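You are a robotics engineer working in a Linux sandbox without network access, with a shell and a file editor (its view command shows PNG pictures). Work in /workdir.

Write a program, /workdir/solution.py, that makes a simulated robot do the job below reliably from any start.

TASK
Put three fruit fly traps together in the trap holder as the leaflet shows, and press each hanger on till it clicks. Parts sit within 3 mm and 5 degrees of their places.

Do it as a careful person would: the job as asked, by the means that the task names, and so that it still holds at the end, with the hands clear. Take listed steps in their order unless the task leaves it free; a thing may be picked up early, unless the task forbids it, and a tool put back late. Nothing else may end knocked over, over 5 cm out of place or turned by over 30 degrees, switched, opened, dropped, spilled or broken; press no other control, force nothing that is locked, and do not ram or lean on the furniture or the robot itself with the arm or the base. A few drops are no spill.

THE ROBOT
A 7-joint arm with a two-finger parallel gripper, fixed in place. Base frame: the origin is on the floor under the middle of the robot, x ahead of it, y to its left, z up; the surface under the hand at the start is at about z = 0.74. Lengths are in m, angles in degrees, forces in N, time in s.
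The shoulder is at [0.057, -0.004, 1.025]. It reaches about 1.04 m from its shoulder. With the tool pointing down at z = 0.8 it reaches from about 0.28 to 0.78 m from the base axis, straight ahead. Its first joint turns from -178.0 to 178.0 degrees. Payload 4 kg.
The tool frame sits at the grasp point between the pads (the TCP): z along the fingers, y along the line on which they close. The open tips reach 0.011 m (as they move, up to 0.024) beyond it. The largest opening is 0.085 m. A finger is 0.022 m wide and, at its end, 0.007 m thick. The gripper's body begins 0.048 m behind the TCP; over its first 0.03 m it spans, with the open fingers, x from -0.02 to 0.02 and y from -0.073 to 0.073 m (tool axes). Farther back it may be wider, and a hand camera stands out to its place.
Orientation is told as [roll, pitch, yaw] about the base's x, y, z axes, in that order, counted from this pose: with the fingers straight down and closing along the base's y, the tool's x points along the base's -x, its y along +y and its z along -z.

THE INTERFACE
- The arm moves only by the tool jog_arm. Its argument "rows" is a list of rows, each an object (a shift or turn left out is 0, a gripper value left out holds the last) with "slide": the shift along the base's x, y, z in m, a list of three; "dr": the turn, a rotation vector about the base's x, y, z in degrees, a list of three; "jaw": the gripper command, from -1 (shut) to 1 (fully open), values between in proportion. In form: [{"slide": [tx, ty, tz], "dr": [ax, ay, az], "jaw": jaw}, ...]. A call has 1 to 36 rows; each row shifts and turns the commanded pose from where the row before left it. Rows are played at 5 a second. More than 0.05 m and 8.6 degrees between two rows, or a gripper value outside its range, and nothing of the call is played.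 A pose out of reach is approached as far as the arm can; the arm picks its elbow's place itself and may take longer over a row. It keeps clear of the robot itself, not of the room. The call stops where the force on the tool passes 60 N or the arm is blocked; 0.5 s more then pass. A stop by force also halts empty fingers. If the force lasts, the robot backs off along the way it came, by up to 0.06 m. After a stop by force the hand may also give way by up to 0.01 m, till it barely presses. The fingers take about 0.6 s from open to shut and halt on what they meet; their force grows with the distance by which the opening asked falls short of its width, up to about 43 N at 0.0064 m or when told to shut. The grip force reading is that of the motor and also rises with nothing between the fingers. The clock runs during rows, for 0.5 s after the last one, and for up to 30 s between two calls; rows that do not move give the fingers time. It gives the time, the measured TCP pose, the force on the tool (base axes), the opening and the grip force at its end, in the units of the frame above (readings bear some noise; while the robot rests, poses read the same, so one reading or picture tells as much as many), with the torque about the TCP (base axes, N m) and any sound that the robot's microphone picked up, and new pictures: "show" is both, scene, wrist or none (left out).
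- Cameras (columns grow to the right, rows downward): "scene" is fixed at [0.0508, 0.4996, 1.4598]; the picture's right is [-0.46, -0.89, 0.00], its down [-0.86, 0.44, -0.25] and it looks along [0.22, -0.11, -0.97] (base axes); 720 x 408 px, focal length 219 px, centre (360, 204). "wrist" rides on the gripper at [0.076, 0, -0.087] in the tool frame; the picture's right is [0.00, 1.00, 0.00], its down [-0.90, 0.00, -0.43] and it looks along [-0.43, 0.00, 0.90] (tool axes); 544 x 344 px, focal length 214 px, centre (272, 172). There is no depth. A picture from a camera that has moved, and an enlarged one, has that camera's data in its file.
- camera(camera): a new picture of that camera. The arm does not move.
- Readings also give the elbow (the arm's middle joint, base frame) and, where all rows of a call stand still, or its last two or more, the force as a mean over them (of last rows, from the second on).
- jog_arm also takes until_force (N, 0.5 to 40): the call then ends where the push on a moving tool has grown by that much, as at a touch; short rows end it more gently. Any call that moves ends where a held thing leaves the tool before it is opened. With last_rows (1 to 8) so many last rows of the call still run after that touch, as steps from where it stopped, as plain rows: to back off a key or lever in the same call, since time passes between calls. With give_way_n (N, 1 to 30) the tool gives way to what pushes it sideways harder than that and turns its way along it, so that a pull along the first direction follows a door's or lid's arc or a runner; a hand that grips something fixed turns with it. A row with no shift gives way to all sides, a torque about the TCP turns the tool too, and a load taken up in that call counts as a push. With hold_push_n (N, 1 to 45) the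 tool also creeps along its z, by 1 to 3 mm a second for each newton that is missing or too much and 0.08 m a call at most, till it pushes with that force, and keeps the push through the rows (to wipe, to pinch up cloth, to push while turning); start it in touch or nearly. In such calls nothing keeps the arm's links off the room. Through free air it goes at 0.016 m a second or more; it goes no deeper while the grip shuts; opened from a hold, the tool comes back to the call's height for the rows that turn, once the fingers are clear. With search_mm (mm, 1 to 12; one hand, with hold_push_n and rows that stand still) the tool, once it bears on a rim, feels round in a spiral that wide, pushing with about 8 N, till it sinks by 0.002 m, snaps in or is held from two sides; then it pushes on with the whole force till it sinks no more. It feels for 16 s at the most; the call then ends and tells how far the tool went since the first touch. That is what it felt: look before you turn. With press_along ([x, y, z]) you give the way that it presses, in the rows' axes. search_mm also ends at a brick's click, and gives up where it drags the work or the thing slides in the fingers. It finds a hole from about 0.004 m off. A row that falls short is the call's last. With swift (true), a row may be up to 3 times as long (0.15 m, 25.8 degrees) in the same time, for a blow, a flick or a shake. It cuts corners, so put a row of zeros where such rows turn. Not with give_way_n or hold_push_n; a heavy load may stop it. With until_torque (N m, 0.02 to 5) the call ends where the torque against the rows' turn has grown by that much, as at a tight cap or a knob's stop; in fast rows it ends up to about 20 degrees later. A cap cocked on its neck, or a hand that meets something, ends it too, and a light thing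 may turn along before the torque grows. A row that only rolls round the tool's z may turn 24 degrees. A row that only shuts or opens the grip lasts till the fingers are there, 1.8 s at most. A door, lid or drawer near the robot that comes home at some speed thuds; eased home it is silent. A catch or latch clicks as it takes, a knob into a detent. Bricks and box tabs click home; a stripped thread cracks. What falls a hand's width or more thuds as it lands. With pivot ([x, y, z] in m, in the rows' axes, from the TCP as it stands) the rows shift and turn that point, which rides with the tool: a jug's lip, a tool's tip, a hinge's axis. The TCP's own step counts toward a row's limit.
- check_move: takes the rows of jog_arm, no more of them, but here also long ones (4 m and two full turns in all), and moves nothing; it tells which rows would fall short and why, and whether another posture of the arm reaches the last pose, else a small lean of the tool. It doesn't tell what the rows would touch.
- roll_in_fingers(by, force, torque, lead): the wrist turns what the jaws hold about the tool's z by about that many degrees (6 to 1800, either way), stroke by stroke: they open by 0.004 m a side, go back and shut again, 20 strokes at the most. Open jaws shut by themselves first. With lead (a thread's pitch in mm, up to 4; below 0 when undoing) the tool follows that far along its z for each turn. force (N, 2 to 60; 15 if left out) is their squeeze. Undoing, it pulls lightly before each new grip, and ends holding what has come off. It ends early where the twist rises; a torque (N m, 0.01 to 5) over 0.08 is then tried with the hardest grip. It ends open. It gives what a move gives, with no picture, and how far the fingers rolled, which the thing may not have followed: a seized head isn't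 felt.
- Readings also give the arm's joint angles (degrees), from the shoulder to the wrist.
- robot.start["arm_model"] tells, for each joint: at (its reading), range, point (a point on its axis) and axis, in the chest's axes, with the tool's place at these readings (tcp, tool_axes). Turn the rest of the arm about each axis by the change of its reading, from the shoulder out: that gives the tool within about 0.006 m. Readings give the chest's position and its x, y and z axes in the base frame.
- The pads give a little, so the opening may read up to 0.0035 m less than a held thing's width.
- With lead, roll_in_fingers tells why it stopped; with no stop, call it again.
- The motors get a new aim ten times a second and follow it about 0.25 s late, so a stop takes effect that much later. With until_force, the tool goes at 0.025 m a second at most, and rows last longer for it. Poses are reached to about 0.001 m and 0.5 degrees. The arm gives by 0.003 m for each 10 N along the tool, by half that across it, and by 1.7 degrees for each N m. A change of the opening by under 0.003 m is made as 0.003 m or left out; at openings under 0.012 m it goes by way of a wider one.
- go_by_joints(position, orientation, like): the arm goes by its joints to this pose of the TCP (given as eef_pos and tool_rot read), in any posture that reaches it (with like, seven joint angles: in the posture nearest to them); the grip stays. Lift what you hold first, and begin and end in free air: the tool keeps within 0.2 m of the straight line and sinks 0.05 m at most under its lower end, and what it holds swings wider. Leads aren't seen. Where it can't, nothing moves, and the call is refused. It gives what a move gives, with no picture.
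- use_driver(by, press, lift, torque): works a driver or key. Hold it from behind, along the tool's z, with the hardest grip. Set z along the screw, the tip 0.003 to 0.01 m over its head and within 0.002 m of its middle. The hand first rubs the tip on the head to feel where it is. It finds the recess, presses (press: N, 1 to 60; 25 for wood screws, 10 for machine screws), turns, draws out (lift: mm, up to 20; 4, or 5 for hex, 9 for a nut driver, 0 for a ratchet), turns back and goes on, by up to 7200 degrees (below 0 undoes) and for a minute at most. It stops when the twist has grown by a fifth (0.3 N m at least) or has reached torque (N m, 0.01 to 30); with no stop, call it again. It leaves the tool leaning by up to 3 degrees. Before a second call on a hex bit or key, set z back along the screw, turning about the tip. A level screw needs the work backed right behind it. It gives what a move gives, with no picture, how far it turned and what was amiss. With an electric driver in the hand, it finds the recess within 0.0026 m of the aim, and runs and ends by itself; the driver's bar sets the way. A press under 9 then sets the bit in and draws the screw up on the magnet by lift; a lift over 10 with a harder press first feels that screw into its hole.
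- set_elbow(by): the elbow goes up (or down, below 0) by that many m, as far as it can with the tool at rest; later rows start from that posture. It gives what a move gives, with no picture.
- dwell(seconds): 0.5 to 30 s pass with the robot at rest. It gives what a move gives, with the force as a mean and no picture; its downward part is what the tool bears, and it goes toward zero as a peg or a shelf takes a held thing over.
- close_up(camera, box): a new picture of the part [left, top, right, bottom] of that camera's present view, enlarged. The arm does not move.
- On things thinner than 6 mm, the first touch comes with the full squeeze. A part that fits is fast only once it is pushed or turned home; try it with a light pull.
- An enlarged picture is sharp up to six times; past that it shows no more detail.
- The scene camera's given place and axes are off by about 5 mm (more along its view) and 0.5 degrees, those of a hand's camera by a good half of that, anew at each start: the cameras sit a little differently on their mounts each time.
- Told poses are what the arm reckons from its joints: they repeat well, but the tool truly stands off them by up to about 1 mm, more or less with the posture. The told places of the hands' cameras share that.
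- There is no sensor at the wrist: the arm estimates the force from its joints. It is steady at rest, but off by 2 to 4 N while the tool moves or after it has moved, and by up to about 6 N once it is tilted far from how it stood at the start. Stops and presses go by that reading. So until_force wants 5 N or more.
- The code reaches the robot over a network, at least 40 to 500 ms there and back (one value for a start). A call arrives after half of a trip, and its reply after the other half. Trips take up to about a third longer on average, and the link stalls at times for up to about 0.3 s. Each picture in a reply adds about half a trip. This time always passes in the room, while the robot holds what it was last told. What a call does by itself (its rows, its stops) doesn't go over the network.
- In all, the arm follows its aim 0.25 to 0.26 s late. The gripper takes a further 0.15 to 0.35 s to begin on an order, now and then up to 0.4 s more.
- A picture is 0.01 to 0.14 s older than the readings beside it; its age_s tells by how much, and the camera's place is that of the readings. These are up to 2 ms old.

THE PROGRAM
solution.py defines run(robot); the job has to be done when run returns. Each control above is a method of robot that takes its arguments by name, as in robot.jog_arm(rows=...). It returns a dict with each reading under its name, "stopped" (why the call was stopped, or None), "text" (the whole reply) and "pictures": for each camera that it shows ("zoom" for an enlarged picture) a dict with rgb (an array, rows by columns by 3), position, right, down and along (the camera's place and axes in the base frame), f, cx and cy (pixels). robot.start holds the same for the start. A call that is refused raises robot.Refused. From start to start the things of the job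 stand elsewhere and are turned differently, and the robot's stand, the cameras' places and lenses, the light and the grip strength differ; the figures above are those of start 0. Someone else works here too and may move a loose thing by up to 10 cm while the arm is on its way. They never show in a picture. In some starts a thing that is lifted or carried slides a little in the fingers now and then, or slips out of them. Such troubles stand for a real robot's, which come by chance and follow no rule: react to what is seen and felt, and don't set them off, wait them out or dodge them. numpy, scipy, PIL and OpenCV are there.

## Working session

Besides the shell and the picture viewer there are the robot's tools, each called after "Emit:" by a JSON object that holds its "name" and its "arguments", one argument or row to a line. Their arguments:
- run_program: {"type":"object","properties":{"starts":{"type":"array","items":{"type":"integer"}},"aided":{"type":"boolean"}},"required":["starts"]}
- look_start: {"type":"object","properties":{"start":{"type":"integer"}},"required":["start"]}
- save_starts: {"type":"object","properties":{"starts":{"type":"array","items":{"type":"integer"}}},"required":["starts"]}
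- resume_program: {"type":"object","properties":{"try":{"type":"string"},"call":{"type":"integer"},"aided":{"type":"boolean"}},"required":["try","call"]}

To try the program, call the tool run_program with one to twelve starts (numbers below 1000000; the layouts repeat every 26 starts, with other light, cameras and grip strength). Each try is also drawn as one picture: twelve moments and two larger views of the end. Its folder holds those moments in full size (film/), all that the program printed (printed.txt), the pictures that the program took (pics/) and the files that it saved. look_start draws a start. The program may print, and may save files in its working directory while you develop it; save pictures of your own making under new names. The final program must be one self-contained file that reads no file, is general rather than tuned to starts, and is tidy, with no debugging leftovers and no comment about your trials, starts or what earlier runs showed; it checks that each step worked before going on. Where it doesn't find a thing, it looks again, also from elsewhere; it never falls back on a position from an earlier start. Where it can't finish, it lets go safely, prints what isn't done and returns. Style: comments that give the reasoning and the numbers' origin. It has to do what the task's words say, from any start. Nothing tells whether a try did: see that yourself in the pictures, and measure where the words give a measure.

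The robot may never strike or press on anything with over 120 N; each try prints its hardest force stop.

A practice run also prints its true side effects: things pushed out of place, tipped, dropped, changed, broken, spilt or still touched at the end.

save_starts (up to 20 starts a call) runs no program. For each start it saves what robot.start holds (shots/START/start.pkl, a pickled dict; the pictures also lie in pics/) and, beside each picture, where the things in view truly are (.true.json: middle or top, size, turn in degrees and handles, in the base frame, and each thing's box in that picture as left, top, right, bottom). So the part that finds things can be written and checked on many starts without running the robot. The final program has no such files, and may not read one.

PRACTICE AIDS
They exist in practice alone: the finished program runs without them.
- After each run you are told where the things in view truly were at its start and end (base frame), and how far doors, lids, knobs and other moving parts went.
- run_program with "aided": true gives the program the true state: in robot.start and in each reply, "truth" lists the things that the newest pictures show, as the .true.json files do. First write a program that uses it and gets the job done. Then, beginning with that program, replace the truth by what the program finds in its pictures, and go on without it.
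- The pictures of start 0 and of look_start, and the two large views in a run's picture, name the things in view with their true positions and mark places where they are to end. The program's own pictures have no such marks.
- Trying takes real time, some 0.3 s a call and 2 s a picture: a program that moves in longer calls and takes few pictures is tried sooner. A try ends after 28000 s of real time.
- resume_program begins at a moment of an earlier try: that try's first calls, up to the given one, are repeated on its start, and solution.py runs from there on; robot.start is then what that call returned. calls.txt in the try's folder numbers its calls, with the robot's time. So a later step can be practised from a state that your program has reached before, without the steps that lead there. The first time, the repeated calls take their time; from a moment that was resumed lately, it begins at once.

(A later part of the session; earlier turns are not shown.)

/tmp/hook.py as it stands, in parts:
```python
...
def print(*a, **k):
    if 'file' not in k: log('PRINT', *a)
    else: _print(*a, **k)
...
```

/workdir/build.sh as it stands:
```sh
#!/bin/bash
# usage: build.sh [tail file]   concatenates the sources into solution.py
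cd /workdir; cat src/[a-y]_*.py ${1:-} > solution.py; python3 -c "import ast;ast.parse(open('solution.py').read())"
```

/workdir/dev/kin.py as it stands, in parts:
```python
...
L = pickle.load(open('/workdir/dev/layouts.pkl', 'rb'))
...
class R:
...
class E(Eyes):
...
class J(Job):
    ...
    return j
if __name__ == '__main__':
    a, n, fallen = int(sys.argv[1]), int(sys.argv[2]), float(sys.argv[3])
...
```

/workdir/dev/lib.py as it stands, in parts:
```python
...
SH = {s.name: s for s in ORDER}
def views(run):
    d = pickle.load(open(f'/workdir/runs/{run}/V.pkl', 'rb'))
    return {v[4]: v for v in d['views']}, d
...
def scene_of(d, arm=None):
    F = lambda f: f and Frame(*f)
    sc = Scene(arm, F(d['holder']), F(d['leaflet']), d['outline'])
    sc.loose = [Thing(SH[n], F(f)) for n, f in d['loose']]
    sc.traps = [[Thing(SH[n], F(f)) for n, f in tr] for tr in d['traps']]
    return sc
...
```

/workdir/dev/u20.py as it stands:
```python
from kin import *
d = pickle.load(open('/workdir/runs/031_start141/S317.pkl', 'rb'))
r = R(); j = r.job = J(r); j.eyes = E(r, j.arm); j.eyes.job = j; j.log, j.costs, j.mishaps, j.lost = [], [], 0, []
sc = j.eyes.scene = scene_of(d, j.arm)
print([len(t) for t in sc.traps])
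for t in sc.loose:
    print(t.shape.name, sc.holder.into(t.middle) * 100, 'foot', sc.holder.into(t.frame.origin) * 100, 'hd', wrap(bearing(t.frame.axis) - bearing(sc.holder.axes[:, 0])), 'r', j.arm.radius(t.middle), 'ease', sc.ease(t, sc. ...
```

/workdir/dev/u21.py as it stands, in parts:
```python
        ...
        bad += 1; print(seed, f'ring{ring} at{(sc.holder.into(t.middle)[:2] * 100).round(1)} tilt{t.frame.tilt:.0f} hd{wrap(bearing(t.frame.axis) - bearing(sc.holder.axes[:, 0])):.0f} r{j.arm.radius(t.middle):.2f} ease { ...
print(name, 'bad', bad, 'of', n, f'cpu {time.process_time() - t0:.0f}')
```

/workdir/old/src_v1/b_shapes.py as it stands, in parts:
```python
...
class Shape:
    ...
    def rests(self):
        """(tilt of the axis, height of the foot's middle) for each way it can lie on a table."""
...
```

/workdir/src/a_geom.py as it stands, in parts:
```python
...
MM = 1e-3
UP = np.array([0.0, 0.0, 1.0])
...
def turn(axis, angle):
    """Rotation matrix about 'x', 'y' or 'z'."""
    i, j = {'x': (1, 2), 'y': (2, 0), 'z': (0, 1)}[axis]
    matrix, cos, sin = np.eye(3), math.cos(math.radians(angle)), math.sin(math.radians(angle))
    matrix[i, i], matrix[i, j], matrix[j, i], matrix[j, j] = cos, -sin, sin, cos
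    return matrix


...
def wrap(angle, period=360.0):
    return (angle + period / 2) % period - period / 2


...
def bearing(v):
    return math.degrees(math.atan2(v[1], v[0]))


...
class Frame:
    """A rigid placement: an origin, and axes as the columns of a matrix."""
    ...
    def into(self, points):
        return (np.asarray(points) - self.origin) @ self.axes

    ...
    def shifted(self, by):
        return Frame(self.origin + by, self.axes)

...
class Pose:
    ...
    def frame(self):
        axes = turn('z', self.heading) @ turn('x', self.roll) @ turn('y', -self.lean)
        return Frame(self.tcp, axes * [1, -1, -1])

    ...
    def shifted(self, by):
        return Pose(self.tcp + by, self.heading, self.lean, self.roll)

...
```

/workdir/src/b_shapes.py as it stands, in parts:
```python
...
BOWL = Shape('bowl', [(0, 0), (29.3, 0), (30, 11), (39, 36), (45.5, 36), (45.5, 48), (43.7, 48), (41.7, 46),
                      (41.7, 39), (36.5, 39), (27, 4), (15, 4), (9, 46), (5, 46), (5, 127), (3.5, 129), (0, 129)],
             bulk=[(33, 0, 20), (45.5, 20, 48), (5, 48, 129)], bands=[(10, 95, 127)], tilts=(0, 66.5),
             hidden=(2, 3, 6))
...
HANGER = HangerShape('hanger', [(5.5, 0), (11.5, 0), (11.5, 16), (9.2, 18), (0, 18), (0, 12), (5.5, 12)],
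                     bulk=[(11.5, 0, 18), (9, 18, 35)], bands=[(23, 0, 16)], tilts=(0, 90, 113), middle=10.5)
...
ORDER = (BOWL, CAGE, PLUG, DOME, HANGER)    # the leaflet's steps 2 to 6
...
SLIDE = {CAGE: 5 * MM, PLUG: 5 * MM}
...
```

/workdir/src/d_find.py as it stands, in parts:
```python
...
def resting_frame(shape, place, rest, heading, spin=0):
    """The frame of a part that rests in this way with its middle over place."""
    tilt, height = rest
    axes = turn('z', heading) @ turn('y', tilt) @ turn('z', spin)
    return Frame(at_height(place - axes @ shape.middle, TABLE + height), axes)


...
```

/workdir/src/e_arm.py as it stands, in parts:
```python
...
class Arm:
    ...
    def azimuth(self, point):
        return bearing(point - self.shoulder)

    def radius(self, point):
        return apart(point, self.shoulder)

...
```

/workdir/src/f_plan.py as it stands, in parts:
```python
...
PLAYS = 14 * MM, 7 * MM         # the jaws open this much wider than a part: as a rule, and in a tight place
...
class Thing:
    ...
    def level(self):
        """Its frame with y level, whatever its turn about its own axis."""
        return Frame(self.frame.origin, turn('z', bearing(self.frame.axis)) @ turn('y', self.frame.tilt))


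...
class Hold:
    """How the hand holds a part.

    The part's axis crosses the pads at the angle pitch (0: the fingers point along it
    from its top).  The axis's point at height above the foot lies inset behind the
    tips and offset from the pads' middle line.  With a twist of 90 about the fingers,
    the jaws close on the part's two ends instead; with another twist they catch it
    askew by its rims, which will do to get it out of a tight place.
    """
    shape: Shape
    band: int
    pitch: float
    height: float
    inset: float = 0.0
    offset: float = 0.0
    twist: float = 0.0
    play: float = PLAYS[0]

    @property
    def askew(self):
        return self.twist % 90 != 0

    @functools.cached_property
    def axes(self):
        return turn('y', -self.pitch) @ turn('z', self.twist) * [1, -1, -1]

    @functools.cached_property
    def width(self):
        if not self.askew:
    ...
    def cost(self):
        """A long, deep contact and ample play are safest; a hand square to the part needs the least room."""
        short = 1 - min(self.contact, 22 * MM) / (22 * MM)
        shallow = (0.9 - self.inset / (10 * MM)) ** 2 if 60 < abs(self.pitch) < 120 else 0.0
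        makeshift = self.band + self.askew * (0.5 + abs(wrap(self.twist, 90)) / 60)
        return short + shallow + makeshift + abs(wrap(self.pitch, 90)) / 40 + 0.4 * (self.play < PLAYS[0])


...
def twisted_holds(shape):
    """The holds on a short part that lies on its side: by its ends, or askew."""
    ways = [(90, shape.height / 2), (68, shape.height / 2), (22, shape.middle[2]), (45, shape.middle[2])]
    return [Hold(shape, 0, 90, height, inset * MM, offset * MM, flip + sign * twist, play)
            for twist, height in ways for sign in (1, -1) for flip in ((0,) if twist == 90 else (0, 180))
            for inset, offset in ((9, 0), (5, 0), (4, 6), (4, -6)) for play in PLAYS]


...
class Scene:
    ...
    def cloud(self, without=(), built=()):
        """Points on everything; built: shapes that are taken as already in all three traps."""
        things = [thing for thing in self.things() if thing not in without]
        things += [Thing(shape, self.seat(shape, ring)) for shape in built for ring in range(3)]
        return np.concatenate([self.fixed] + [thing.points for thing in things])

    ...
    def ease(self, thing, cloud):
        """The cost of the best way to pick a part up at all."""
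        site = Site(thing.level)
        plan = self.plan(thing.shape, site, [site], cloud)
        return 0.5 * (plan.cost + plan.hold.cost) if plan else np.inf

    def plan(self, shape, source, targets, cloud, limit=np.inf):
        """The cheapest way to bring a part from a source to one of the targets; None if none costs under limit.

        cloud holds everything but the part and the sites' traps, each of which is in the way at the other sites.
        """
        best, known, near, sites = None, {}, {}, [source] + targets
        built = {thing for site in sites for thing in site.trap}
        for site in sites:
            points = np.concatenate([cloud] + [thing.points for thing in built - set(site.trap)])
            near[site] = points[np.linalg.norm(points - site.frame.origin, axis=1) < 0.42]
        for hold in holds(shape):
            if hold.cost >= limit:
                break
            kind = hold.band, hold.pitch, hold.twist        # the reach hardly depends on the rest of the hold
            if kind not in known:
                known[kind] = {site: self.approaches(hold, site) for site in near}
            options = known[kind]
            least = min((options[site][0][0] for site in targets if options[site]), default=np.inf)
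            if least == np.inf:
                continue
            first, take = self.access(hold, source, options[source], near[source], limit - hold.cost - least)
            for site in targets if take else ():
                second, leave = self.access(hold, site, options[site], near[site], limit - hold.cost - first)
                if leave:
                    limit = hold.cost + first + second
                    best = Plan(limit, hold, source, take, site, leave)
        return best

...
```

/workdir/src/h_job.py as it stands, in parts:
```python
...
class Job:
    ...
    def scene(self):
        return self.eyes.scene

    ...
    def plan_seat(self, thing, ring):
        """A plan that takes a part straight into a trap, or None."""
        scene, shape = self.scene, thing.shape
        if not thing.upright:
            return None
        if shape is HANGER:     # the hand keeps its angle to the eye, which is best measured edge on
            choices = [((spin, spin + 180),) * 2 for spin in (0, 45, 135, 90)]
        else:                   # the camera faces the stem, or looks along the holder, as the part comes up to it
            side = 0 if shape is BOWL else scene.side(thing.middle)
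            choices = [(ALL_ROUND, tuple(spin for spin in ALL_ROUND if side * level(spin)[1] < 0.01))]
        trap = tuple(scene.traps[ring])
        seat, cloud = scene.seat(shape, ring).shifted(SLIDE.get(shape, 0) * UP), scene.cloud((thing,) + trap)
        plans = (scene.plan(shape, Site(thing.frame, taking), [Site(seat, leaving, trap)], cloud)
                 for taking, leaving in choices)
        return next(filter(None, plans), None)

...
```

```bash
cd /workdir && sed -n '1,30p;128,175p' runs/031_start138/log.txt | cut -c1-200; cat > dev/u22.py <<'EOF'
from lib import *
for run in sys.argv[1:]:
    V, d = views(run); H = Frame(*d['scene']['holder'])
    last = {}
    for n in sorted(V):
        for t in V[n][3] or []: last[t['name']] = (n, t)
    if run == sys.argv[1]: print(sorted(last)); print([v for k, v in last.items() if 'holder' in k or 'ring' in k])
    out = []
    for k, (n, t) in last.items():
        if 'bowl' in k: out.append(H.into(np.array(t['centre']))[:2] * 1e3)
    out = np.array(sorted(out, key=lambda p: p[0])) - [[-125, 0], [0, 0], [125, 0]]
    mine = np.array([H.into(tr[-1][1][0])[:2] * 1e3 for tr in d['scene']['traps']]) - [[-125, 0], [0, 0], [125, 0]]
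    print(run, 'true-in-my-holder', out.round(1).tolist(), 'mine', mine.round(1).tolist())
EOF
cd dev; python u22.py 031_start1{30,31,32,33,34,35,36,37,38,39,40,41}
```

```text
[63]   v12 identify dome q0.63 at[28.1 -8.8] err[0.1 0.  0.3] tilt 0.0/0
[68]   v13 identify hanger q0.65 at[6.6 7.2] err[ 0.3 -0.6  0.5] tilt 90.0/90 yaw 118.7/-153.0
[89]   v14 identify hanger q0.70 at[6.5 7.2] err[-0.4 -0.   0.4] tilt 90.0/90 yaw -61.0/-153.0
[89]   confirm hanger True moved[-0.8  0.8 -0.1] err[-0.4 -0.   0.4] tilt 90.0/90 yaw -64.9/-153.0
[89] #42 grip hanger at[6.5 7.2 1.1] tilt90 c1.82 b0 p90 tw202 pl14 h10.5 i9 take(sw2 l-0 r0) leave(sw8 l0) to[42.7  0.7  1.1] tilt90
[103]   route z0.83 r0.62>0.40>0.40>0.63 z0.81 cpu0.4
[126]   v15 identify bowl q0.70 at[-34.6 -15. ] err[0.  0.2 1. ] tilt 0.0/0
[126]   confirm bowl True moved[-0.9  0.7  0.4] err[0.  0.2 1. ] tilt 0.0/0
[126] #56 grip bowl at[-34.6 -15.    2.9] tilt0 c0.01 b0 p0 tw0 pl14 h104.5 i0 take(sw12 l0 r0) leave(sw8 l0) to[-12.5   0.    1.2] tilt0
[138]   route z0.91 r0.59>0.47>0.47>0.59 z0.91 cpu0.2
[144]   v16 gauge bowl found [0.65, 0.65] moved[-0.1 -0.4 -0. ] 0.4deg o10.0 g32.8 err[0.5 0.3 0. ] tilt 0.5/0
[152]   v17 admit bowl found 0.67 moved[-0.2  0.3  0.5] err[ 0.3 -0.1 -0. ] tilt 0.0/0
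[156]   v18 identify bowl q0.75 at[-49.4 -12.5] err[0.6 0.1 1.1] tilt 0.0/0
[156]   confirm bowl True moved[-0.9 -0.1  0.5] err[0.6 0.1 1.1] tilt 0.0/0
[156] #72 grip bowl at[-49.4 -12.5   3. ] tilt0 c0.43 b0 p10 tw0 pl14 h104.5 i0 take(sw5 l10 r0) leave(sw5 l10) to[0.  0.  1.2] tilt0
[167]   route z1.04 r0.73>0.70>0.56>0.56 z0.91 cpu0.8
[176]   v19 gauge bowl found [0.69, 0.69] moved[-0.3 -0.3 -0.2] 0.5deg o10.0 g32.3 err[-0.   0.5  0.5] tilt 0.3/0
[185]   v20 admit bowl found 0.69 moved[-0.1 -0.1  0.4] err[ 0.8 -0.4 -0.1] tilt 0.0/0
[189]   v21 identify bowl q0.81 at[-30.4  15.5] err[ 0.4 -0.4  0.7] tilt 0.0/0
[189]   confirm bowl True moved[-1.1 -0.   0.2] err[ 0.4 -0.4  0.8] tilt 0.0/0
[189] #88 grip bowl at[-30.4  15.5   2.9] tilt0 c0.75 b0 p30 tw0 pl14 h104.5 i0 take(sw0 l30 r0) leave(sw3 l30) to[12.5 -0.   1.2] tilt0
[200]   route z0.95 r0.80>0.80>0.54>0.54 z0.91 cpu0.3
[207]   v22 gauge bowl found [0.82, 0.82] moved[ 0.2 -0.1 -0.6] 0.2deg o10.0 g32.8 err[0.2 0.7 0.2] tilt 0.5/0
[216]   v23 admit bowl found 0.58 moved[ 0.1 -0.1  0.4] err[-0.1 -0.2 -0.1] tilt 0.0/0
[223]   v24 identify cage q0.87 at[ 19.2 -20.4] err[-0.2  0.7  0.5] tilt 0.0/0
[223]   confirm cage True moved[-0.9  0.7  0.1] err[-0.2  0.7  0.5] tilt 0.0/0
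[223] #105 grip cage at[ 19.2 -20.4   1.2] tilt0 c0.46 b0 p0 tw0 pl14 h10.5 i0 take(sw1 l0 r0) leave(sw8 l0) to[-12.4   0.1   6.3] tilt0
[233]   route z0.82 r0.35>0.35>0.49>0.49 z0.93 cpu0.1
[239]   v25 gauge cage found [0.92, 0.92] moved[-0.2 -0.5 -0.2] 0.6deg o41.6 g32.5 err[-0.6  0.5 -0.1] tilt 0.6/0
[239]   v26 stem found 1.00 moved[-0.4  0.6  0. ] err[-0.1  0.5 -0.5] tilt 0.0/0
[729] #347 grip hanger at[-26.1 -12.1   1.1] tilt90 c1.65 b0 p50 tw0 pl14 h7.5 i2 take(sw94 l-40 r0) leave(sw53 l50) to[ 26.  -12.    0.4] tilt0
[741]   route z0.79 r0.55>0.40>0.40>0.44 z0.81 cpu0.2
[751]   v79 gauge hanger found [0.88, 0.72] moved[-0.6 -0.5  1. ] 0.5deg o22.4 g33.1 err[-1.1  0.6  0.1] tilt 0.6/0 yaw -27.4/154.0
[764] #361 unwind (False, [7.4, 38.7, -24.4, 100.4, -159.0, -45.6, 110.5])
[768]   JOINTS None [14.1, 16.0, -12.4, 81.8, 3.2, 82.5, -53.7]
[787]   v80 identify hanger q0.84 at[ 25.8 -12.2] err[ 0.3 -0.1  0.4] tilt 0.0/0 yaw 154.7/153.0
[787]   confirm hanger True moved[-3.   0.4 -0.1] err[ 0.3 -0.1  0.4] tilt 0.0/0 yaw 154.7/153.0
[787] #366 grip hanger at[ 25.8 -12.2   1. ] tilt0 c0.55 b0 p0 tw0 pl14 h2.5 i0 take(sw-49 l0 r0) leave(sw-100 l0) to[ 0.1  0.1 13. ] tilt0
[798]   route z0.79 r0.45>0.40>0.40>0.45 z0.92 cpu0.1
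[804]   v81 gauge hanger found [0.89, 0.89] moved[-0.5 -0.5  0.2] 0.1deg o22.8 g32.8 err[ 0.5 -0.1 -0.5] tilt 0.2/0 yaw 134.6/133.0
[804]   v82 stem found 1.00 moved[ 0.5 -0.3 -0. ] err[ 1.3 -0.5  0.5] tilt 0.0/0
[804]   v82 stem found 1.00 moved[ 0.  -0.2 -0. ] err[ 1.3 -0.5  0.5] tilt 0.0/0
[804]   v83 EYE before 134.6 err[ 0.6 -0.1 -0.3] tilt 0.3/0 yaw 133.5/133.0
[817]   #385 n2 stop=None at[ 0.1  0.2 15.6] F[-4.4 -2.1 18.7] o22.8 snap
[819]   pressed: clicked True sank 2.7 F2.1
[823]   v84 admit hanger found 0.91 moved[-0.1 -0.1 -1.1] err[ 1.3  0.4 -0.6] tilt 0.0/0 yaw -47.0/135.0
[823]   v85 EYE before -47.0 err[ 1.3  0.4 -0.6] tilt 0.0/0 yaw -45.0/135.0
[823] #390 straighten (1, 'it stands off the middle of its ring')
[825] #392 grip hanger at[ 0.1  0.2 14. ] tilt0 c0.57 b0 p0 tw0 pl14 h2.5 i0 take(sw-100 l0 r0) leave(sw-100 l0) to[ 0.1  0.2 13. ] tilt0
[832]   v86 gauge hanger found [0.85, 0.85] moved[-0.5 -0.6  0.4] 0.4deg o22.8 g32.9 err[ 0.7  0.1 -1.2] tilt 0.3/0 yaw -44.7/134.0
[832]   v87 EYE before -44.7 err[ 0.4  0.2 -0.9] tilt 0.4/0 yaw -45.3/134.0
[839]   v88 admit hanger found 0.91 moved[-0.3 -0.1 -1.1] err[ 0.5  0.4 -0.6] tilt 0.0/0 yaw -42.9/134.0
[839]   v89 EYE before -42.9 err[ 0.5  0.4 -0.6] tilt 0.0/0 yaw -43.6/134.0
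[853]   v90 identify hanger q0.72 at[ 4.6 10.3] err[ 0.4 -0.1  0.4] tilt 90.2/90 yaw 7.5/-82.0
[853]   confirm hanger True moved[-0.2  0.7 -0.1] err[ 0.5 -0.   0.3] tilt 90.6/90 yaw 41.4/-82.0
[853] #406 grip hanger at[ 4.6 10.3  1.1] tilt91 c1.09 b0 p90 tw90 pl14 h17.5 i9 take(sw-42 l-0 r1) leave(sw-25 l0) to[29.3  2.7  1.1] tilt90
[868]   route z0.85 r0.65>0.65>0.60>0.60 z0.81 cpu0.2
[873]   v91 gauge hanger found [0.74, 0.68] moved[-0.5  0.   0.6] 2.0deg o33.2 g33.1 err[-0.2  0.2 -1.9] tilt 90.1/89 yaw 2.0/47.0
[892]   v92 identify hanger q0.82 at[30.2  2.1] err[ 0.   0.  -0.7] tilt 90.1/90 yaw -179.5/1.0
[892]   confirm hanger True moved[ 2.1 -0.2 -0.2] err[ 0.   0.  -0.7] tilt 90.1/90 yaw -179.5/1.0
[892] #422 grip hanger at[30.2  2.1  1.1] tilt90 c1.58 b0 p-40 tw0 pl14 h6.5 i2 take(sw67 l50 r0) leave(sw59 l-40) to[ 36.  -10.    0.4] tilt0
[904]   route z0.79 r0.60>0.60>0.52>0.52 z0.81 cpu0.0
[909]   v93 gauge hanger found [0.91, 0.53] moved[-0.3 -0.4  0.7] 0.5deg o22.4 g32.8 err[-0.1 -0.9 -0.5] tilt 0.5/0 yaw -98.5/63.0
[921]   v94 identify hanger q0.80 at[35.8 -9.5] err[-0.4 -0.   0.3] tilt 0.0/0 yaw 64.0/62.0
[921]   confirm hanger True moved[ 2.5  5.  -0.2] err[-0.4 -0.   0.3] tilt 0.0/0 yaw 64.0/62.0
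[921] #437 grip hanger at[35.8 -9.5  1. ] tilt0 c0.54 b0 p0 tw0 pl14 h2.5 i0 take(sw49 l0 r0) leave(sw93 l0) to[12.6  0.1 13. ] tilt0
[933]   route z0.79 r0.52>0.40>0.40>0.44 z0.92 cpu0.2
[939]   v95 gauge hanger found [0.96, 0.85] moved[-0.7 -0.5  0.3] 0.3deg o22.8 g32.3 err[ 0.4 -0.4 -0.9] tilt 0.4/0 yaw 134.2/133.0
[939]   v96 stem found 1.00 moved[0.4 0.3 0. ] err[0.1 0.1 0.5] tilt 0.0/0
[939]   v96 stem found 0.99 moved[-0.5 -0.2 -0. ] err[0.2 0.1 0.5] tilt 0.0/0
[939]   v97 EYE before 134.3 err[ 0.3 -0.3 -0.9] tilt 0.3/0 yaw 133.8/133.0
[952]   #456 n2 stop=None at[12.4  0.2 15.6] F[-2.8 -2.2 16.6] o22.8 snap
[954]   pressed: clicked True sank 3.8 F3.1
[958]   v98 admit hanger found 0.95 moved[ 0.  -0.3 -1. ] err[ 0.6 -0.7 -0.5] tilt 0.0/0 yaw -45.3/134.0
[958]   v99 EYE before -45.3 err[ 0.6 -0.7 -0.5] tilt 0.0/0 yaw -45.6/134.0
[958] #461 free_hand holding False o36.8
[964] PRINT All three traps are together, and each hanger has clicked.
[964] end real 2409 cpu 197
['leaflet', 'lure cage', 'lure plug', 'mango', 'trap bowl', 'trap dome', 'trap hanger']
[]
031_start130 true-in-my-holder [[0.1, 1.3], [-124.9, 1.3], [-249.9, 1.3]] mine [[-0.3, 1.0], [0.1, 1.7], [0.3, 1.5]]
031_start131 true-in-my-holder [[125.5, 1.1], [0.5, 1.1], [-124.5, 1.1]] mine [[1.0, 1.0], [1.2, 1.1], [0.8, 1.1]]
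031_start132 true-in-my-holder [[-0.8, 0.9], [-125.8, 0.9], [-250.8, 0.9]] mine [[-0.0, 1.0], [-0.0, -0.3], [0.1, -0.6]]
031_start133 true-in-my-holder [[124.8, 0.4], [-0.2, 0.4], [-125.2, 0.4]] mine [[-0.3, 1.3], [-0.4, 1.2], [-0.4, 1.4]]
031_start134 true-in-my-holder [[0.6, 1.3], [-124.4, 1.3], [-249.4, 1.3]] mine [[0.2, 0.7], [0.3, 0.9], [1.0, 0.6]]
031_start135 true-in-my-holder [[126.0, 1.8], [1.0, 1.8], [-124.0, 1.8]] mine [[0.0, 1.4], [-0.3, 1.7], [-0.4, 1.2]]
031_start136 true-in-my-holder [[125.2, 1.1], [0.2, 1.1], [-124.8, 1.1]] mine [[0.3, 0.7], [0.6, 1.1], [0.9, 0.9]]
031_start137 true-in-my-holder [[-0.2, 1.6], [-125.2, 1.6], [-250.2, 1.6]] mine [[0.2, 1.4], [0.2, 1.7], [-0.1, -0.6]]
031_start138 true-in-my-holder [[-0.2, 1.6], [-125.2, 1.6], [-250.2, 1.6]] mine [[0.0, 1.4], [-0.0, -1.2], [0.3, 0.9]]
031_start139 true-in-my-holder [[-0.5, 1.2], [-125.5, 1.2], [-250.5, 1.2]] mine [[-0.6, 1.3], [-0.6, 1.3], [-0.4, 1.9]]
031_start140 true-in-my-holder [[125.1, 1.9], [0.1, 1.9], [-124.9, 1.9]] mine [[-0.5, -0.5], [0.7, 0.6], [0.1, 0.0]]
031_start141 true-in-my-holder [[-0.3, 1.8], [-125.3, 1.8], [-250.3, 1.8]] mine [[0.2, 1.3], [0.7, 1.4], [0.5, 0.8]]
```

```bash
cd /workdir && sed -n '56,68p' runs/031_start138/calls.txt | cut -c1-260; cat > dev/u22.py <<'EOF'
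from lib import *
for run in sys.argv[1:]:
    V, d = views(run); H = Frame(*d['scene']['holder'])
    hist = [[], [], []]
    for n in sorted(V):
        for t in V[n][3] or []:
            if 'bowl' in t['name']:
                p = H.into(np.array(t['centre'])) * 1e3
                for g in range(3):
                    q = p[:2] - [125 * (g - 1), 0]
                    if np.abs(q).max() < 6 and abs(p[2] - 76.5) < 2 and (not hist[g] or np.abs(hist[g][-1][1] - q).max() > .05): hist[g].append((n, q)); ex = t
    if run == sys.argv[1]: print(ex)
    print(run, 'bearing y', round(bearing(H.axes[:, 1])))
    for g in range(3): print('    ', ' '.join(f'v{n}:{q.round(1)}' for n, q in hist[g]))
EOF
cd dev; python u22.py 031_start1{30,31,32,33,34,35,36,37,38,39,40,41}
```

```text
56 126.1 s close_up
57 130.7 s jog_arm
58 134.4 s jog_arm
59 136.4 s jog_arm
60 138.2 s jog_arm
61 138.5 s check_move
62 143.9 s jog_arm
63 144.0 s close_up
64 145.8 s jog_arm
65 147.8 s jog_arm
66 148.6 s jog_arm
67 150.4 s jog_arm
68 152.4 s jog_arm
{'name': 'trap bowl', 'centre': [0.506, 0.401, 0.816], 'size': [0.091, 0.091, 0.129], 'yaw': -12.0, 'tilt': 0, 'foot_top_z': [0.752, 0.881]}
031_start130 bearing y 45
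     v15:[ 0.1 -0.1] v64:[0.1 1.3]
     v18:[-0.4  1.2] v29:[0.3 1.9]
     v21:[0.4 1.1] v33:[-0.3  0.4] v45:[0.4 1.1] v57:[1.2 0.3] v94:[-0.3  1.8]
031_start131 bearing y 45
     v14:[ 1.  -0.1] v48:[1.7 0.6] v63:[0.3 2. ]
     v17:[1.2 0.4] v28:[1.9 1.1] v74:[0.5 1.1]
     v20:[0.6 0.2] v56:[ 1.3 -0.5] v85:[1.4 0.9]
031_start132 bearing y 45
     v20:[-0.8 -0.5] v78:[-0.8  0.9]
     v23:[-0.7  0.2] v67:[0.  0.9] v86:[0.  2.3] v90:[-1.4 -0.6]
     v35:[-0.5  0.9] v98:[0.2 1.6] v102:[-0.5 -0.6]
031_start133 bearing y 45
     v17:[-0.4 -0.5] v27:[-0.4  0.9]
     v20:[-0.2  0.4]
     v23:[-0.8  0.6]
031_start134 bearing y 45
     v19:[ 0.6 -0.1] v68:[0.6 1.3]
     v22:[ 0.7 -0.9] v33:[ 0.  -0.2] v84:[0.  1.2]
     v25:[0.2 0.4] v37:[ 0.9 -0.3] v94:[0.9 1.1]
031_start135 bearing y 45
     v16:[0.2 0.6] v18:[-0.5 -1.5] v26:[-0.5 -0.1] v65:[-0.5  1.3]
     v19:[1.  0.4] v30:[1.  1.8]
     v22:[0.5 0.1] v46:[-0.2  0.9] v83:[1.2 0.9]
031_start136 bearing y 0
     v16:[0.2 0.2] v75:[0.2 1.2]
     v19:[0.2 0.1] v30:[0.2 1.1]
     v22:[0.2 1.1] v36:[0.2 0.1] v95:[0.2 1.1]
031_start137 bearing y 45
     v16:[-0.2  0.2] v26:[0.6 0.9] v63:[-0.2  1.6]
     v19:[0.7 0.1] v30:[0.  0.8] v71:[0.7 1.5]
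     v22:[ 0.2 -0. ] v34:[0.9 0.7] v79:[0.9 2.1] v83:[ 0.2 -0. ]
031_start138 bearing y 45
     v17:[0.5 0.9] v66:[-0.2  1.6]
     v20:[-0.1  0.9] v86:[0.6 1.7] v88:[-0.1 -1.9]
     v23:[0.1 0.3] v35:[0.8 1. ] v98:[-0.6  1. ]
031_start139 bearing y 45
     v16:[0.2 0.5] v26:[-0.5  1.2] v58:[0.2 1.9] v73:[-0.5  1.2]
     v19:[-0.3  0.6] v30:[0.4 1.3] v83:[-0.3  2. ]
     v22:[-0.9  0.7] v34:[-0.2 -0. ] v66:[-0.9  0.7] v94:[0.6 2.1]
031_start140 bearing y 0
     v16:[-0.9 -0. ] v65:[-0.9  1. ]
     v19:[-0.9 -0.1] v30:[ 0.1 -0.1] v42:[0.1 0.9] v73:[0.1 1.9]
     v22:[-0.9  0.7] v34:[-0.9  1.7] v58:[0.1 1.7] v87:[0.1 0.7] v89:[-0.9  0.7]
031_start141 bearing y 45
     v23:[ 0.4 -0.3] v33:[0.4 1.1] v85:[-0.3  1.8]
     v26:[-0.2  1. ] v37:[0.6 1.7] v95:[-0.2  1. ]
     v29:[0.7 0.9] v41:[0.  0.2]
```

```bash
cd /workdir && cat src/d_find.py | sed -n 1,140p
```

```text
# ---------------------------------------------------------------- finding things

def ring_frames(holder):
    return [holder @ Frame(np.array([k * RING_PITCH, 0, 0]), np.eye(3)) for k in (-1, 0, 1)]


def find_holder(view):
    """The holder's frame (x along it, y away from the robot) in a wide picture, or None.

    In a plan view it is three dark rings in a row, each round a warm-coloured middle.
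    """
    cell = 0.003
    grid = np.stack(np.meshgrid(np.arange(-0.9, 0.9, cell), np.arange(-0.9, 0.9, cell), TABLE + 0.02), -1)[:, :, 0]
    plan = view.sample(np.log(view.rgb.astype(np.float32) + 12), view.project(grid))
    red, warmth = plan[..., 0], plan[..., 0] - plan[..., 2]
    ticks = np.arange(-14, 15) * cell
    radius, angle = np.hypot(*np.meshgrid(ticks, ticks)), np.arctan2(*np.meshgrid(ticks, ticks))

    def mean(image, region):
        return cv2.filter2D(image, -1, (region / region.sum()).astype(np.float32))

    band, sector = np.abs(radius - 0.0355) < 0.003, np.floor(angle / (np.pi / 4)) % 8
    lightest = np.max([mean(red, band & (sector == k)) for k in range(8)], axis=0)
    ring = np.minimum(mean(red, radius < 0.02) - lightest, 2 * mean(warmth, radius < 0.02))
    ring = cv2.dilate(ring * view.shows(grid), np.ones((3, 3), np.uint8))
    best, holder = 0.15, None       # the wood is about twice as light as the rings: 0.7
    for heading in range(0, 180, 2):
        dx, dy = np.round(level(heading)[:2] * RING_PITCH / cell).astype(int)
        row = np.minimum(ring, np.minimum(np.roll(ring, (dy, dx), (0, 1)), np.roll(ring, (-dy, -dx), (0, 1))))
        if row.max() > best:
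            best, middle = row.max(), at_height(grid.reshape(-1, 3)[row.argmax()], TABLE)
            holder = Frame(middle, turn('z', heading if level(heading + 90) @ middle > 0 else heading + 180))
    return holder


def calibrate(views, holder):
    """The camera's mount and the holder's frame from views of the rings at several headings.

    A mount error turns with the hand and the holder does not, which tells the two
    apart.  Returns the mount, the holder and the share of the rings' edges found.
    """
    tops = [RING.circle(r, z, 3 * MM) for r, z in RING.profile[1:]]
    points = np.concatenate([ring.out(p) for ring in ring_frames(ORIGIN) for p, _ in tops])
    tangents = np.concatenate([t for _ in range(3) for _, t in tops])
    # The told mount is good to about 3 mm and 0.3 degrees; the holder is free.
    sigma = np.r_[[3 * MM] * 3, [np.radians(0.3)] * 3, 0.05, 0.05, 0.2]

    def placed(x):
        for view in views:
            view.remount((x * sigma)[:6])
        dx, dy, angle = (x * sigma)[6:]
        return Frame(holder.origin + [dx, dy, 0], rotvec(angle * UP) @ holder.axes)

    def misfit(x, matches):
        world = placed(x).out(points)
        return np.concatenate([x] + [((view.project(world[keep]) - target) * normals).sum(1)
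                                     for view, (keep, target, normals) in zip(views, matches)])

    # First each ring is found in each view by itself, then all edges are fitted together.
    own = [[refine([view], RING, search([view], RING, [ring], lattice(FLAT, 0.02, MM), MM)[0], np.eye(3),
                   (5, 5, 2, 0, 0, 0))[0] for ring in ring_frames(holder)] for view in views]
    world = [np.concatenate([ring.out(p) for ring in rings for p, _ in tops]) for rings in own]
    x, found = np.zeros(9), 0.0
    for softness in (4.0, 1.0, 0.5):
        matches, shares = [], []
        for view, spots in zip(views, world):
            pixels = view.project(spots)
            normals = unit(view.project(spots + 0.1 * MM * tangents @ holder.axes.T) - pixels)[:, ::-1] * [1, -1]
            offset, strength = view.match(pixels, normals, 2)
            seen = view.shows(spots)
            keep = seen & (strength > 0)
            matches.append((keep, (pixels + offset[:, None] * normals)[keep], normals[keep]))
            shares.append(np.sum(keep & (np.abs(offset) < 0.8)) / max(seen.sum(), 1))
        x = least_squares(misfit, x, args=(matches,), loss='cauchy', f_scale=softness).x
        world, found = [placed(x).out(points)] * len(views), float(np.mean(shares))
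    return (x * sigma)[:6], placed(x), found


def plan_grid(holder, z, cell):
    """Points at the height z over the work area: 0.7 m to either side of the holder."""
    u, v = np.meshgrid(np.arange(-0.7, 0.7, cell), np.arange(-0.4, 0.4, cell))
    return holder.out(np.dstack([u, v, 0 * u + z - TABLE]))


def plan_view(views, images, grid):
    """The mean of the views' images on a grid of points, and where any view shows it."""
    total, weight = 0.0, 0.0
    for view, image in zip(views, images):
        seen = view.shows(grid) * np.abs(unit(grid - view.camera.origin)[..., 2]) ** 4
        total, weight = total + seen * view.sample(image, view.project(grid)), weight + seen
    return (total / np.maximum(weight, 1e-6)).astype(np.float32), weight > 0


def table_tint(views, holder):
    """The table's colour (logarithmic), against which all colours are judged."""
    grid = plan_grid(holder, TABLE, 0.01)
    local = holder.into(grid)
    near = (np.abs(local[..., 0]) < 0.4) & (np.abs(local[..., 1] + 0.03) < 0.18)
    colours = np.concatenate([view.sample(view.log, view.project(grid))[near & view.shows(grid)] for view in views])
    return np.median(colours - colours.mean(axis=1, keepdims=True), axis=0)


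def ramp(value, low, high):
    return np.clip((value - low) / (high - low), 0, 1).astype(np.float32)


def find_table(views, tint, holder):
    """The table top's outline as lines (nx, ny, c): nx x + ny y + c is negative inside."""
    grid = plan_grid(holder, TABLE, 0.005)
    local = holder.into(grid)
    near = (np.abs(local[..., 0]) < 0.4) & (np.abs(local[..., 1] + 0.03) < 0.18)
    images = []
    for view in views:
        r, g, b = np.moveaxis(cv2.GaussianBlur(view.log, (0, 0), 1.5) - tint, 2, 0)
        sample = view.sample(g.astype(np.float32), view.project(grid))[near & view.shows(grid)]
        usual = np.median(sample if len(sample) > 50 else g)
        # Floor and wall are warmer by 0.15 or more; the robot's stand is far darker.
        images.append((1 - ramp(np.abs(r - b), 0.05, 0.11)) * ramp(g - usual, -0.8, -0.5))
    alike, _ = plan_view(views, images, grid)
    top = cv2.morphologyEx((alike > 0.6).astype(np.uint8), cv2.MORPH_OPEN, np.ones((7, 7), np.uint8))
    _, labels = cv2.connectedComponents(top)
    counts = np.bincount(labels[near & (labels > 0)], minlength=2)
    pieces = np.isin(labels, np.flatnonzero(counts > 200))
    if not pieces.any():
        raise Failure('the table top was not recognised')
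    return ConvexHull(grid[pieces][:, :2]).equations


def inside(outline, points):
    """How far points lie inside an outline."""
    return -(np.asarray(points)[..., :2] @ outline[:, :2].T + outline[:, 2]).max(axis=-1)


def evidence(view, shape, tint):
    """For each pixel, how much it looks like this kind of part (0 to 1).

    The limits lie midway between the parts' colours and the holder's wood.
    """
    r, g, b = np.moveaxis(view.log - tint, 2, 0)
```

```bash
cd /workdir && for s in 134 136 138 139; do echo == $s; grep -B7 -A9 "PRINT Looking" runs/031_start$s/log.txt | cut -c1-190; done; cat /tmp/h0.txt | tail -3
```

```text
== 134
[644]   v67 EYE before 135.2 err[-0.4 -0.3 -0.6] tilt 0.1/0 yaw 136.3/-44.0
[658]   #313 n2 stop=None at[-12.5   0.1  15.6] F[-0.3 -2.9 17. ] o22.8 snap
[660]   pressed: clicked True sank 3.7 F1.8
[664]   v68 admit hanger found 0.95 moved[ 0.5 -0.3 -0.6] err[-0.7 -0.2 -0.1] tilt 0.0/0 yaw -46.9/-45.0
[664]   v69 EYE before -46.9 err[-0.7 -0.2 -0.1] tilt 0.0/0 yaw -44.7/-45.0
[677]   v70 identify hanger q0.56 at[27.  -5.1] err[-0.3  0.2 -0.5] tilt 90.0/90 yaw 11.4/0.0
[677]   confirm hanger False moved[11.5 -1.2 -0. ] err[-0.3  0.2 -0.5] tilt 90.0/90 yaw 11.4/0.0
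[677] PRINT Looking again, since the hanger is no longer where it was.
[677] #322 free_hand holding False o37.2
[677] #322 survey
[722]   v77 identify hanger q0.68 at[27.1 -4.9] err[ 0.4  0.5 -0.5] tilt 90.0/90 yaw 0.1/0.0
[722] #343 surveyed; missing []
[732]   v78 identify hanger q0.78 at[27.1 -5. ] err[ 0.   0.2 -0.5] tilt 90.0/90 yaw 0.6/0.0
[732]   confirm hanger True moved[-0.5 -0.2 -0.1] err[-0.   0.2 -0.6] tilt 90.0/90 yaw 0.1/0.0
[732] #346 grip hanger at[27.1 -5.   1.1] tilt90 c1.60 b0 p-40 tw0 pl14 h6.5 i2 take(sw75 l50 r0) leave(sw81 l-40) to[36.  -8.   0.4] tilt0
[744]   route z0.79 r0.57>0.57>0.60>0.60 z0.81 cpu0.0
[750]   v79 gauge hanger found [0.73, 0.63] moved[-0.3 -0.4  0.1] 1.9deg o22.8 g26.4 err[-0.1 -0.8  0.2] tilt 1.7/2 yaw 40.0/35.0
== 136
[478]   route z0.87 r0.43>0.43>0.38>0.38 z0.98 cpu0.1
[482]   v58 gauge dome found [0.64, 0.64] moved[-0.  -0.2 -0.9] 0.6deg o24.3 g20.3 err[0.3 1.  0.8] tilt 0.8/0
[482]   v59 stem found 1.00 moved[ 0.1 -0.1  0. ] err[0.6 0.4 0.5] tilt 0.0/0
[482]   v59 stem found 1.00 moved[ 0.1 -0.1  0. ] err[0.6 0.4 0.5] tilt 0.0/0
[495]   v60 admit dome found 0.58 moved[-0.2  0.1  0.7] err[0.4 0.4 1.2] tilt 0.0/0
[513]   v61 identify hanger q0.00 at[ 28.2 -23.6] err[-17.1  72.9  -0.5] tilt 90.0/90 yaw 75.0/-130.0
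[513]   confirm hanger False moved[0. 0. 0.] err[-21.7  63.7  -0.6] tilt 90.1/90 yaw 122.0/-130.0
[513] PRINT Looking again, since the hanger is no longer where it was.
[513] #260 free_hand holding False o35.8
[513] #260 survey
[562]   v68 identify hanger q0.70 at[ 34.4 -22.3] err[-0.5 -0.5 -0.6] tilt 90.0/90 yaw 50.0/-130.0
[562] #284 surveyed; missing []
[580]   v69 identify hanger q0.72 at[ 34.  -22.6] err[-14.7  12.3  -0.6] tilt 90.4/90 yaw -130.4/-130.0
[580]   confirm hanger True moved[-0.1  1.  -0.2] err[-0.5  0.5 -0.7] tilt 90.0/90 yaw 50.2/-130.0
[580] #288 grip hanger at[ 34.3 -22.3   1.1] tilt90 c1.53 b0 p50 tw0 pl14 h7.5 i2 take(sw8 l-40 r0) leave(sw10 l50) to[30.   6.   0.4] tilt0
[591]   route z0.79 r0.40>0.40>0.58>0.58 z0.81 cpu0.0
[596]   v70 gauge hanger found [0.84, 0.62] moved[-0.3 -0.  -0.2] 0.4deg o22.7 g21.2 err[ 0.   0.1 -1.2] tilt 0.5/0 yaw -167.4/-171.0
== 138
[593]   v65 EYE before 132.3 err[-0.1 -0.6 -1. ] tilt 0.2/0 yaw 131.0/131.0
[607]   #298 n2 stop=None at[-12.6   0.3  15.6] F[-2.7 -1.3 18.6] o22.8 snap
[610]   pressed: clicked True sank 3.1 F1.9
[614]   v66 admit hanger found 0.96 moved[ 0.3 -0.1 -1. ] err[ 0.  -0.3 -0.5] tilt 0.0/0 yaw -43.7/135.0
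[614]   v67 EYE before -43.7 err[ 0.  -0.3 -0.5] tilt 0.0/0 yaw -43.8/135.0
[630]   v68 identify hanger q0.00 at[-14.7 -13.2] err[41.  56.  -0.5] tilt 90.0/90 yaw 149.6/155.0
[630]   confirm hanger False moved[0. 0. 0.] err[48.  44.8 -0.5] tilt 89.8/90 yaw -78.2/155.0
[630] PRINT Looking again, since the hanger is no longer where it was.
[630] #307 free_hand holding False o36.8
[630] #307 survey
[676]   v75 identify hanger q0.68 at[-13.5 -19.9] err[ 1.4  0.4 -0.5] tilt 89.8/90 yaw 154.3/155.0
[676] #329 surveyed; missing []
[694]   v76 identify hanger q0.70 at[-13.6 -19.9] err[ 0.5  0.9 -0.7] tilt 90.6/90 yaw 154.5/155.0
[694]   confirm hanger True moved[-0.9  0.5 -0.1] err[ 0.5  1.  -0.6] tilt 89.8/90 yaw 154.6/155.0
[694] #332 grip hanger at[-13.6 -19.9   1.1] tilt90 c0.44 b0 p90 tw0 pl14 h6.5 i9 take(sw-14 l0 r0) leave(sw95 l0) to[-25.3 -11.3   1.1] tilt90
[706]   route z0.79 r0.41>0.41>0.56>0.56 z0.81 cpu0.0
[713]   v77 gauge hanger found [0.74, 0.65] moved[-0.5 -0.4  0.4] 0.7deg o22.4 g33.0 err[ 0.1 -0.2 -0.4] tilt 90.8/90 yaw 90.5/-90.0
== 139
[421]   confirm plug True moved[ 0.4 -0.1 -0.1] err[-0.5 -1.  -0.1] tilt 0.0/0
[421] #178 grip plug at[-6.   9.9  1.6] tilt0 c0.78 b0 p10 tw0 pl14 h17.5 i0 take(sw-9 l10 r0) leave(sw-83 l10) to[12.4  0.   6.7] tilt0
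[434]   route z0.87 r0.71>0.71>0.68>0.68 z0.94 cpu0.5
[440]   v44 gauge plug found [0.9, 0.9] moved[-0.4  0.3 -0.5] 0.4deg o32.0 g40.5 err[-0.7 -0.4 -0. ] tilt 0.4/0
[440]   v45 stem found 1.00 moved[ 0.  -0.2  0. ] err[-0.1  0.2  0.5] tilt 0.0/0
[440]   v45 stem found 1.00 moved[ 0.  -0.2  0. ] err[-0.1  0.2  0.5] tilt 0.0/0
[456]   v46 admit plug found 0.57 moved[ 0.3 -0.4  0.5] err[ 1.2 -1.7  0.5] tilt 0.0/0
[456] PRINT Looking again, since the plug does not sit as it should.
[456] #192 free_hand holding False o46.8
[456] #192 survey
[500]   v53 identify plug q0.00 at[-18.1   2.3] err[-23.7  54.9 -62. ] tilt 0.0/0
[505]   v54 admit plug found 0.90 moved[ 0.3 -0.3  1.2] err[ 0.7 -0.5  1.2] tilt 0.0/0
[505] #216 surveyed; missing []
[516]   v55 identify dome q0.64 at[ 18.2 -17.4] err[-0.3 -0.6  0.5] tilt 0.0/0
[516]   confirm dome True moved[3.7 1.9 0. ] err[-0.3 -0.6  0.5] tilt 0.0/0
[516] #220 grip dome at[ 18.2 -17.4   2.9] tilt0 c0.33 b0 p0 tw0 pl14 h62.5 i0 take(sw-57 l0 r0) leave(sw-46 l0) to[-12.5   0.1   5.1] tilt0
[529]   route z0.85 r0.44>0.40>0.40>0.52 z0.98 cpu0.3
30 ring0 at[-13.9   6.6] tilt90 hd-33 r0.69 ease inf
35 ring1 at[14.8  6.3] tilt113 hd80 r0.67 ease inf
41 ring2 at[-12.7   6.8] tilt113 hd-9 r0.69 ease inf
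```

```bash
cd /workdir && mkdir -p old/v5 && cp src/*.py old/v5/ && python - <<'EOF'
import re
p = 'src/f_plan.py'; s = open(p).read()
s = s.replace("""    the jaws close on the part's two ends instead; with another twist they catch it
    askew by its rims, which will do to get it out of a tight place.
""", """    the jaws close on the part's two ends instead; with another twist they catch it
    askew by its rims, which will do to get it out of a tight place.  Such a hand may
    also lean about the line on which it closes, away from what the part lies against.
""")
s = s.replace("""    play: float = PLAYS[0]

    @property
    def askew""", """    play: float = PLAYS[0]
    lean: float = 0.0

    @property
    def askew""")
s = s.replace("""turn('z', self.twist) * [1, -1, -1]""", """turn('z', self.twist) @ turn('y', self.lean) * [1, -1, -1]""")
s = s.replace("""    return [Hold(shape, 0, 90, height, inset * MM, offset * MM, flip + sign * twist, play)
            for twist, height in ways for sign in (1, -1) for flip in ((0,) if twist == 90 else (0, 180))
            for inset, offset in ((9, 0), (5, 0), (4, 6), (4, -6)) for play in PLAYS]
""", """    square = [(9, 0, 0), (5, 0, 0), (4, 6, 0), (4, -6, 0)]      # inset, offset, lean
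    leaning = [(inset, 0, lean) for inset in (9, 4) for lean in (25, -25)]
    return [Hold(shape, 0, 90, height, inset * MM, offset * MM, flip + sign * twist, play, lean)
            for twist, height in ways for sign in (1, -1) for flip in ((0,) if twist == 90 else (0, 180))
            for inset, offset, lean in square + leaning * (twist != 90) for play in PLAYS]
""")
s = s.replace("kind = hold.band, hold.pitch, hold.twist        # the reach hardly depends on the rest of the hold", "kind = hold.band, hold.pitch, hold.twist, hold.lean     # the reach hardly depends on the rest")
s = s.replace("makeshift = self.band + self.askew * (0.5 + abs(wrap(self.twist, 90)) / 60)", "makeshift = self.band + self.askew * (0.5 + (abs(wrap(self.twist, 90)) + abs(self.lean)) / 60)")
open(p, 'w').write(s)
p = 'src/h_job.py'; s = open(p).read()
s = s.replace("""        seat, cloud = scene.seat(shape, ring).shifted(SLIDE.get(shape, 0) * UP), scene.cloud((thing,) + trap)
""", """        seat, cloud = scene.seat(shape, ring).shifted(SLIDE.get(shape, 0) * UP), scene.cloud((thing,) + trap)
        if shape is BOWL:       # a push bends the arm outward, so the later steps drag a trap about 1 mm that way
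            seat = seat.shifted(-0.8 * MM * level(self.arm.azimuth(seat.origin)))
""")
open(p, 'w').write(s)
EOF
./build.sh; cd dev; cat > u23.py <<'EOF'
"""share of poses close to the board at which a dropped part can be gripped at all"""
from kin import *
import collections
def case(shape, seed):
    step = ORDER.index(shape)
    rng = np.random.default_rng(seed); r = R(); j = r.job = J(r); j.eyes = E(r, j.arm); j.eyes.job = j; j.log, j.costs, j.mishaps, j.lost = [], [], 0, []
    d = list(L.values())[rng.integers(len(L))]; sc = j.eyes.scene = scene_of(d, j.arm); sc.loose = []; sc.traps = [[], [], []]
    ring = int(rng.integers(3))
    for k, s in enumerate(ORDER[:step + 1]):
        for g in range(3 if k < step else ring): sc.traps[g].append(Thing(s, sc.seat(s, g)))
    side = rng.choice([-1, -1, -1, 1]); x = rng.uniform(-.17, .17); rest = shape.rests[rng.choice(len(shape.rests), p=None if shape is not HANGER else [.1, .7, .2])]; hd, sp = rng.uniform(0, 360), rng.uniform(0, 180)
    want = rng.choice([.0, .0, .003, .008]); others = cKDTree(sc.cloud())
    for y in np.arange(.05, .15, .0005):
        t = Thing(shape, resting_frame(shape, sc.holder.out([x, side * y, 0]), rest, hd, sp)); loc = sc.holder.into(t.points)
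        low = loc[loc[:, 2] < .0125]
        if (np.abs(low[:, 1]).min() > .048 + want) and others.query(t.points)[0].min() > .001: break
    sc.loose.append(t)
    return j, sc, t, ring, f'{seed} ring{ring} at{(sc.holder.into(t.middle)[:2] * 100).round(1)} tilt{t.frame.tilt:.0f} hd{wrap(bearing(t.frame.axis) - bearing(sc.holder.axes[:, 0])):.0f} r{j.arm.radius(t.middle):.2f}'
if __name__ == '__main__':
    name, n, seed0 = sys.argv[1], int(sys.argv[2]), int(sys.argv[3]) if len(sys.argv) > 3 else 0
    bad = 0; t0 = time.process_time()
    for seed in range(seed0, seed0 + n):
        j, sc, t, ring, desc = case(SH[name], seed)
        if sc.ease(t, sc.cloud([t])) == np.inf: bad += 1; print(desc, flush=True)
    print(name, 'bad', bad, 'of', n, f'cpu {time.process_time() - t0:.0f}')
EOF
export OMP_NUM_THREADS=1; python u20.py; timeout 500 python u23.py hanger 60
```

```text
[4, 4, 4]
hanger [ 1.03 11.95  1.15] foot [ 0.29 12.69  1.15] hd -45.07609060882805 r 0.723489075035151 ease 1.212822288685527 alone 1.212822288685527
hanger [-10.2  -10.01   1.14] foot [ -9.18 -10.27   1.14] hd 165.56827305818342 r 0.5237000282150444 ease 1.4393601955882214 alone 1.1099406901441995
hanger [-11.09  -6.23   1.15] foot [-10.1   -5.88   1.16] hd -160.4953266416736 r 0.5625007069738105 ease 3.287905921625379 alone 3.287905921625379
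0 ring1 at[-15.6  -6. ] tilt0 hd90 r0.43
1 ring1 at[-12.1   6.9] tilt113 hd157 r0.64
11 ring0 at[3.5 5.9] tilt0 hd45 r0.66
17 ring2 at[ 2.  -6.1] tilt90 hd167 r0.43
20 ring0 at[-12.9  -6.3] tilt90 hd-123 r0.42
25 ring0 at[-9.6  6.4] tilt90 hd46 r0.65
26 ring1 at[-14.7  -6.3] tilt90 hd23 r0.42
27 ring2 at[-12.9  -6.2] tilt90 hd20 r0.55
30 ring0 at[-13.9   6.6] tilt90 hd-33 r0.69
35 ring1 at[14.8  6.3] tilt113 hd80 r0.67
41 ring2 at[-12.7   6.8] tilt113 hd-9 r0.69
51 ring2 at[-8.3  6.5] tilt90 hd-32 r0.63
57 ring2 at[11.6  6. ] tilt90 hd-173 r0.68
hanger bad 13 of 60 cpu 202
```

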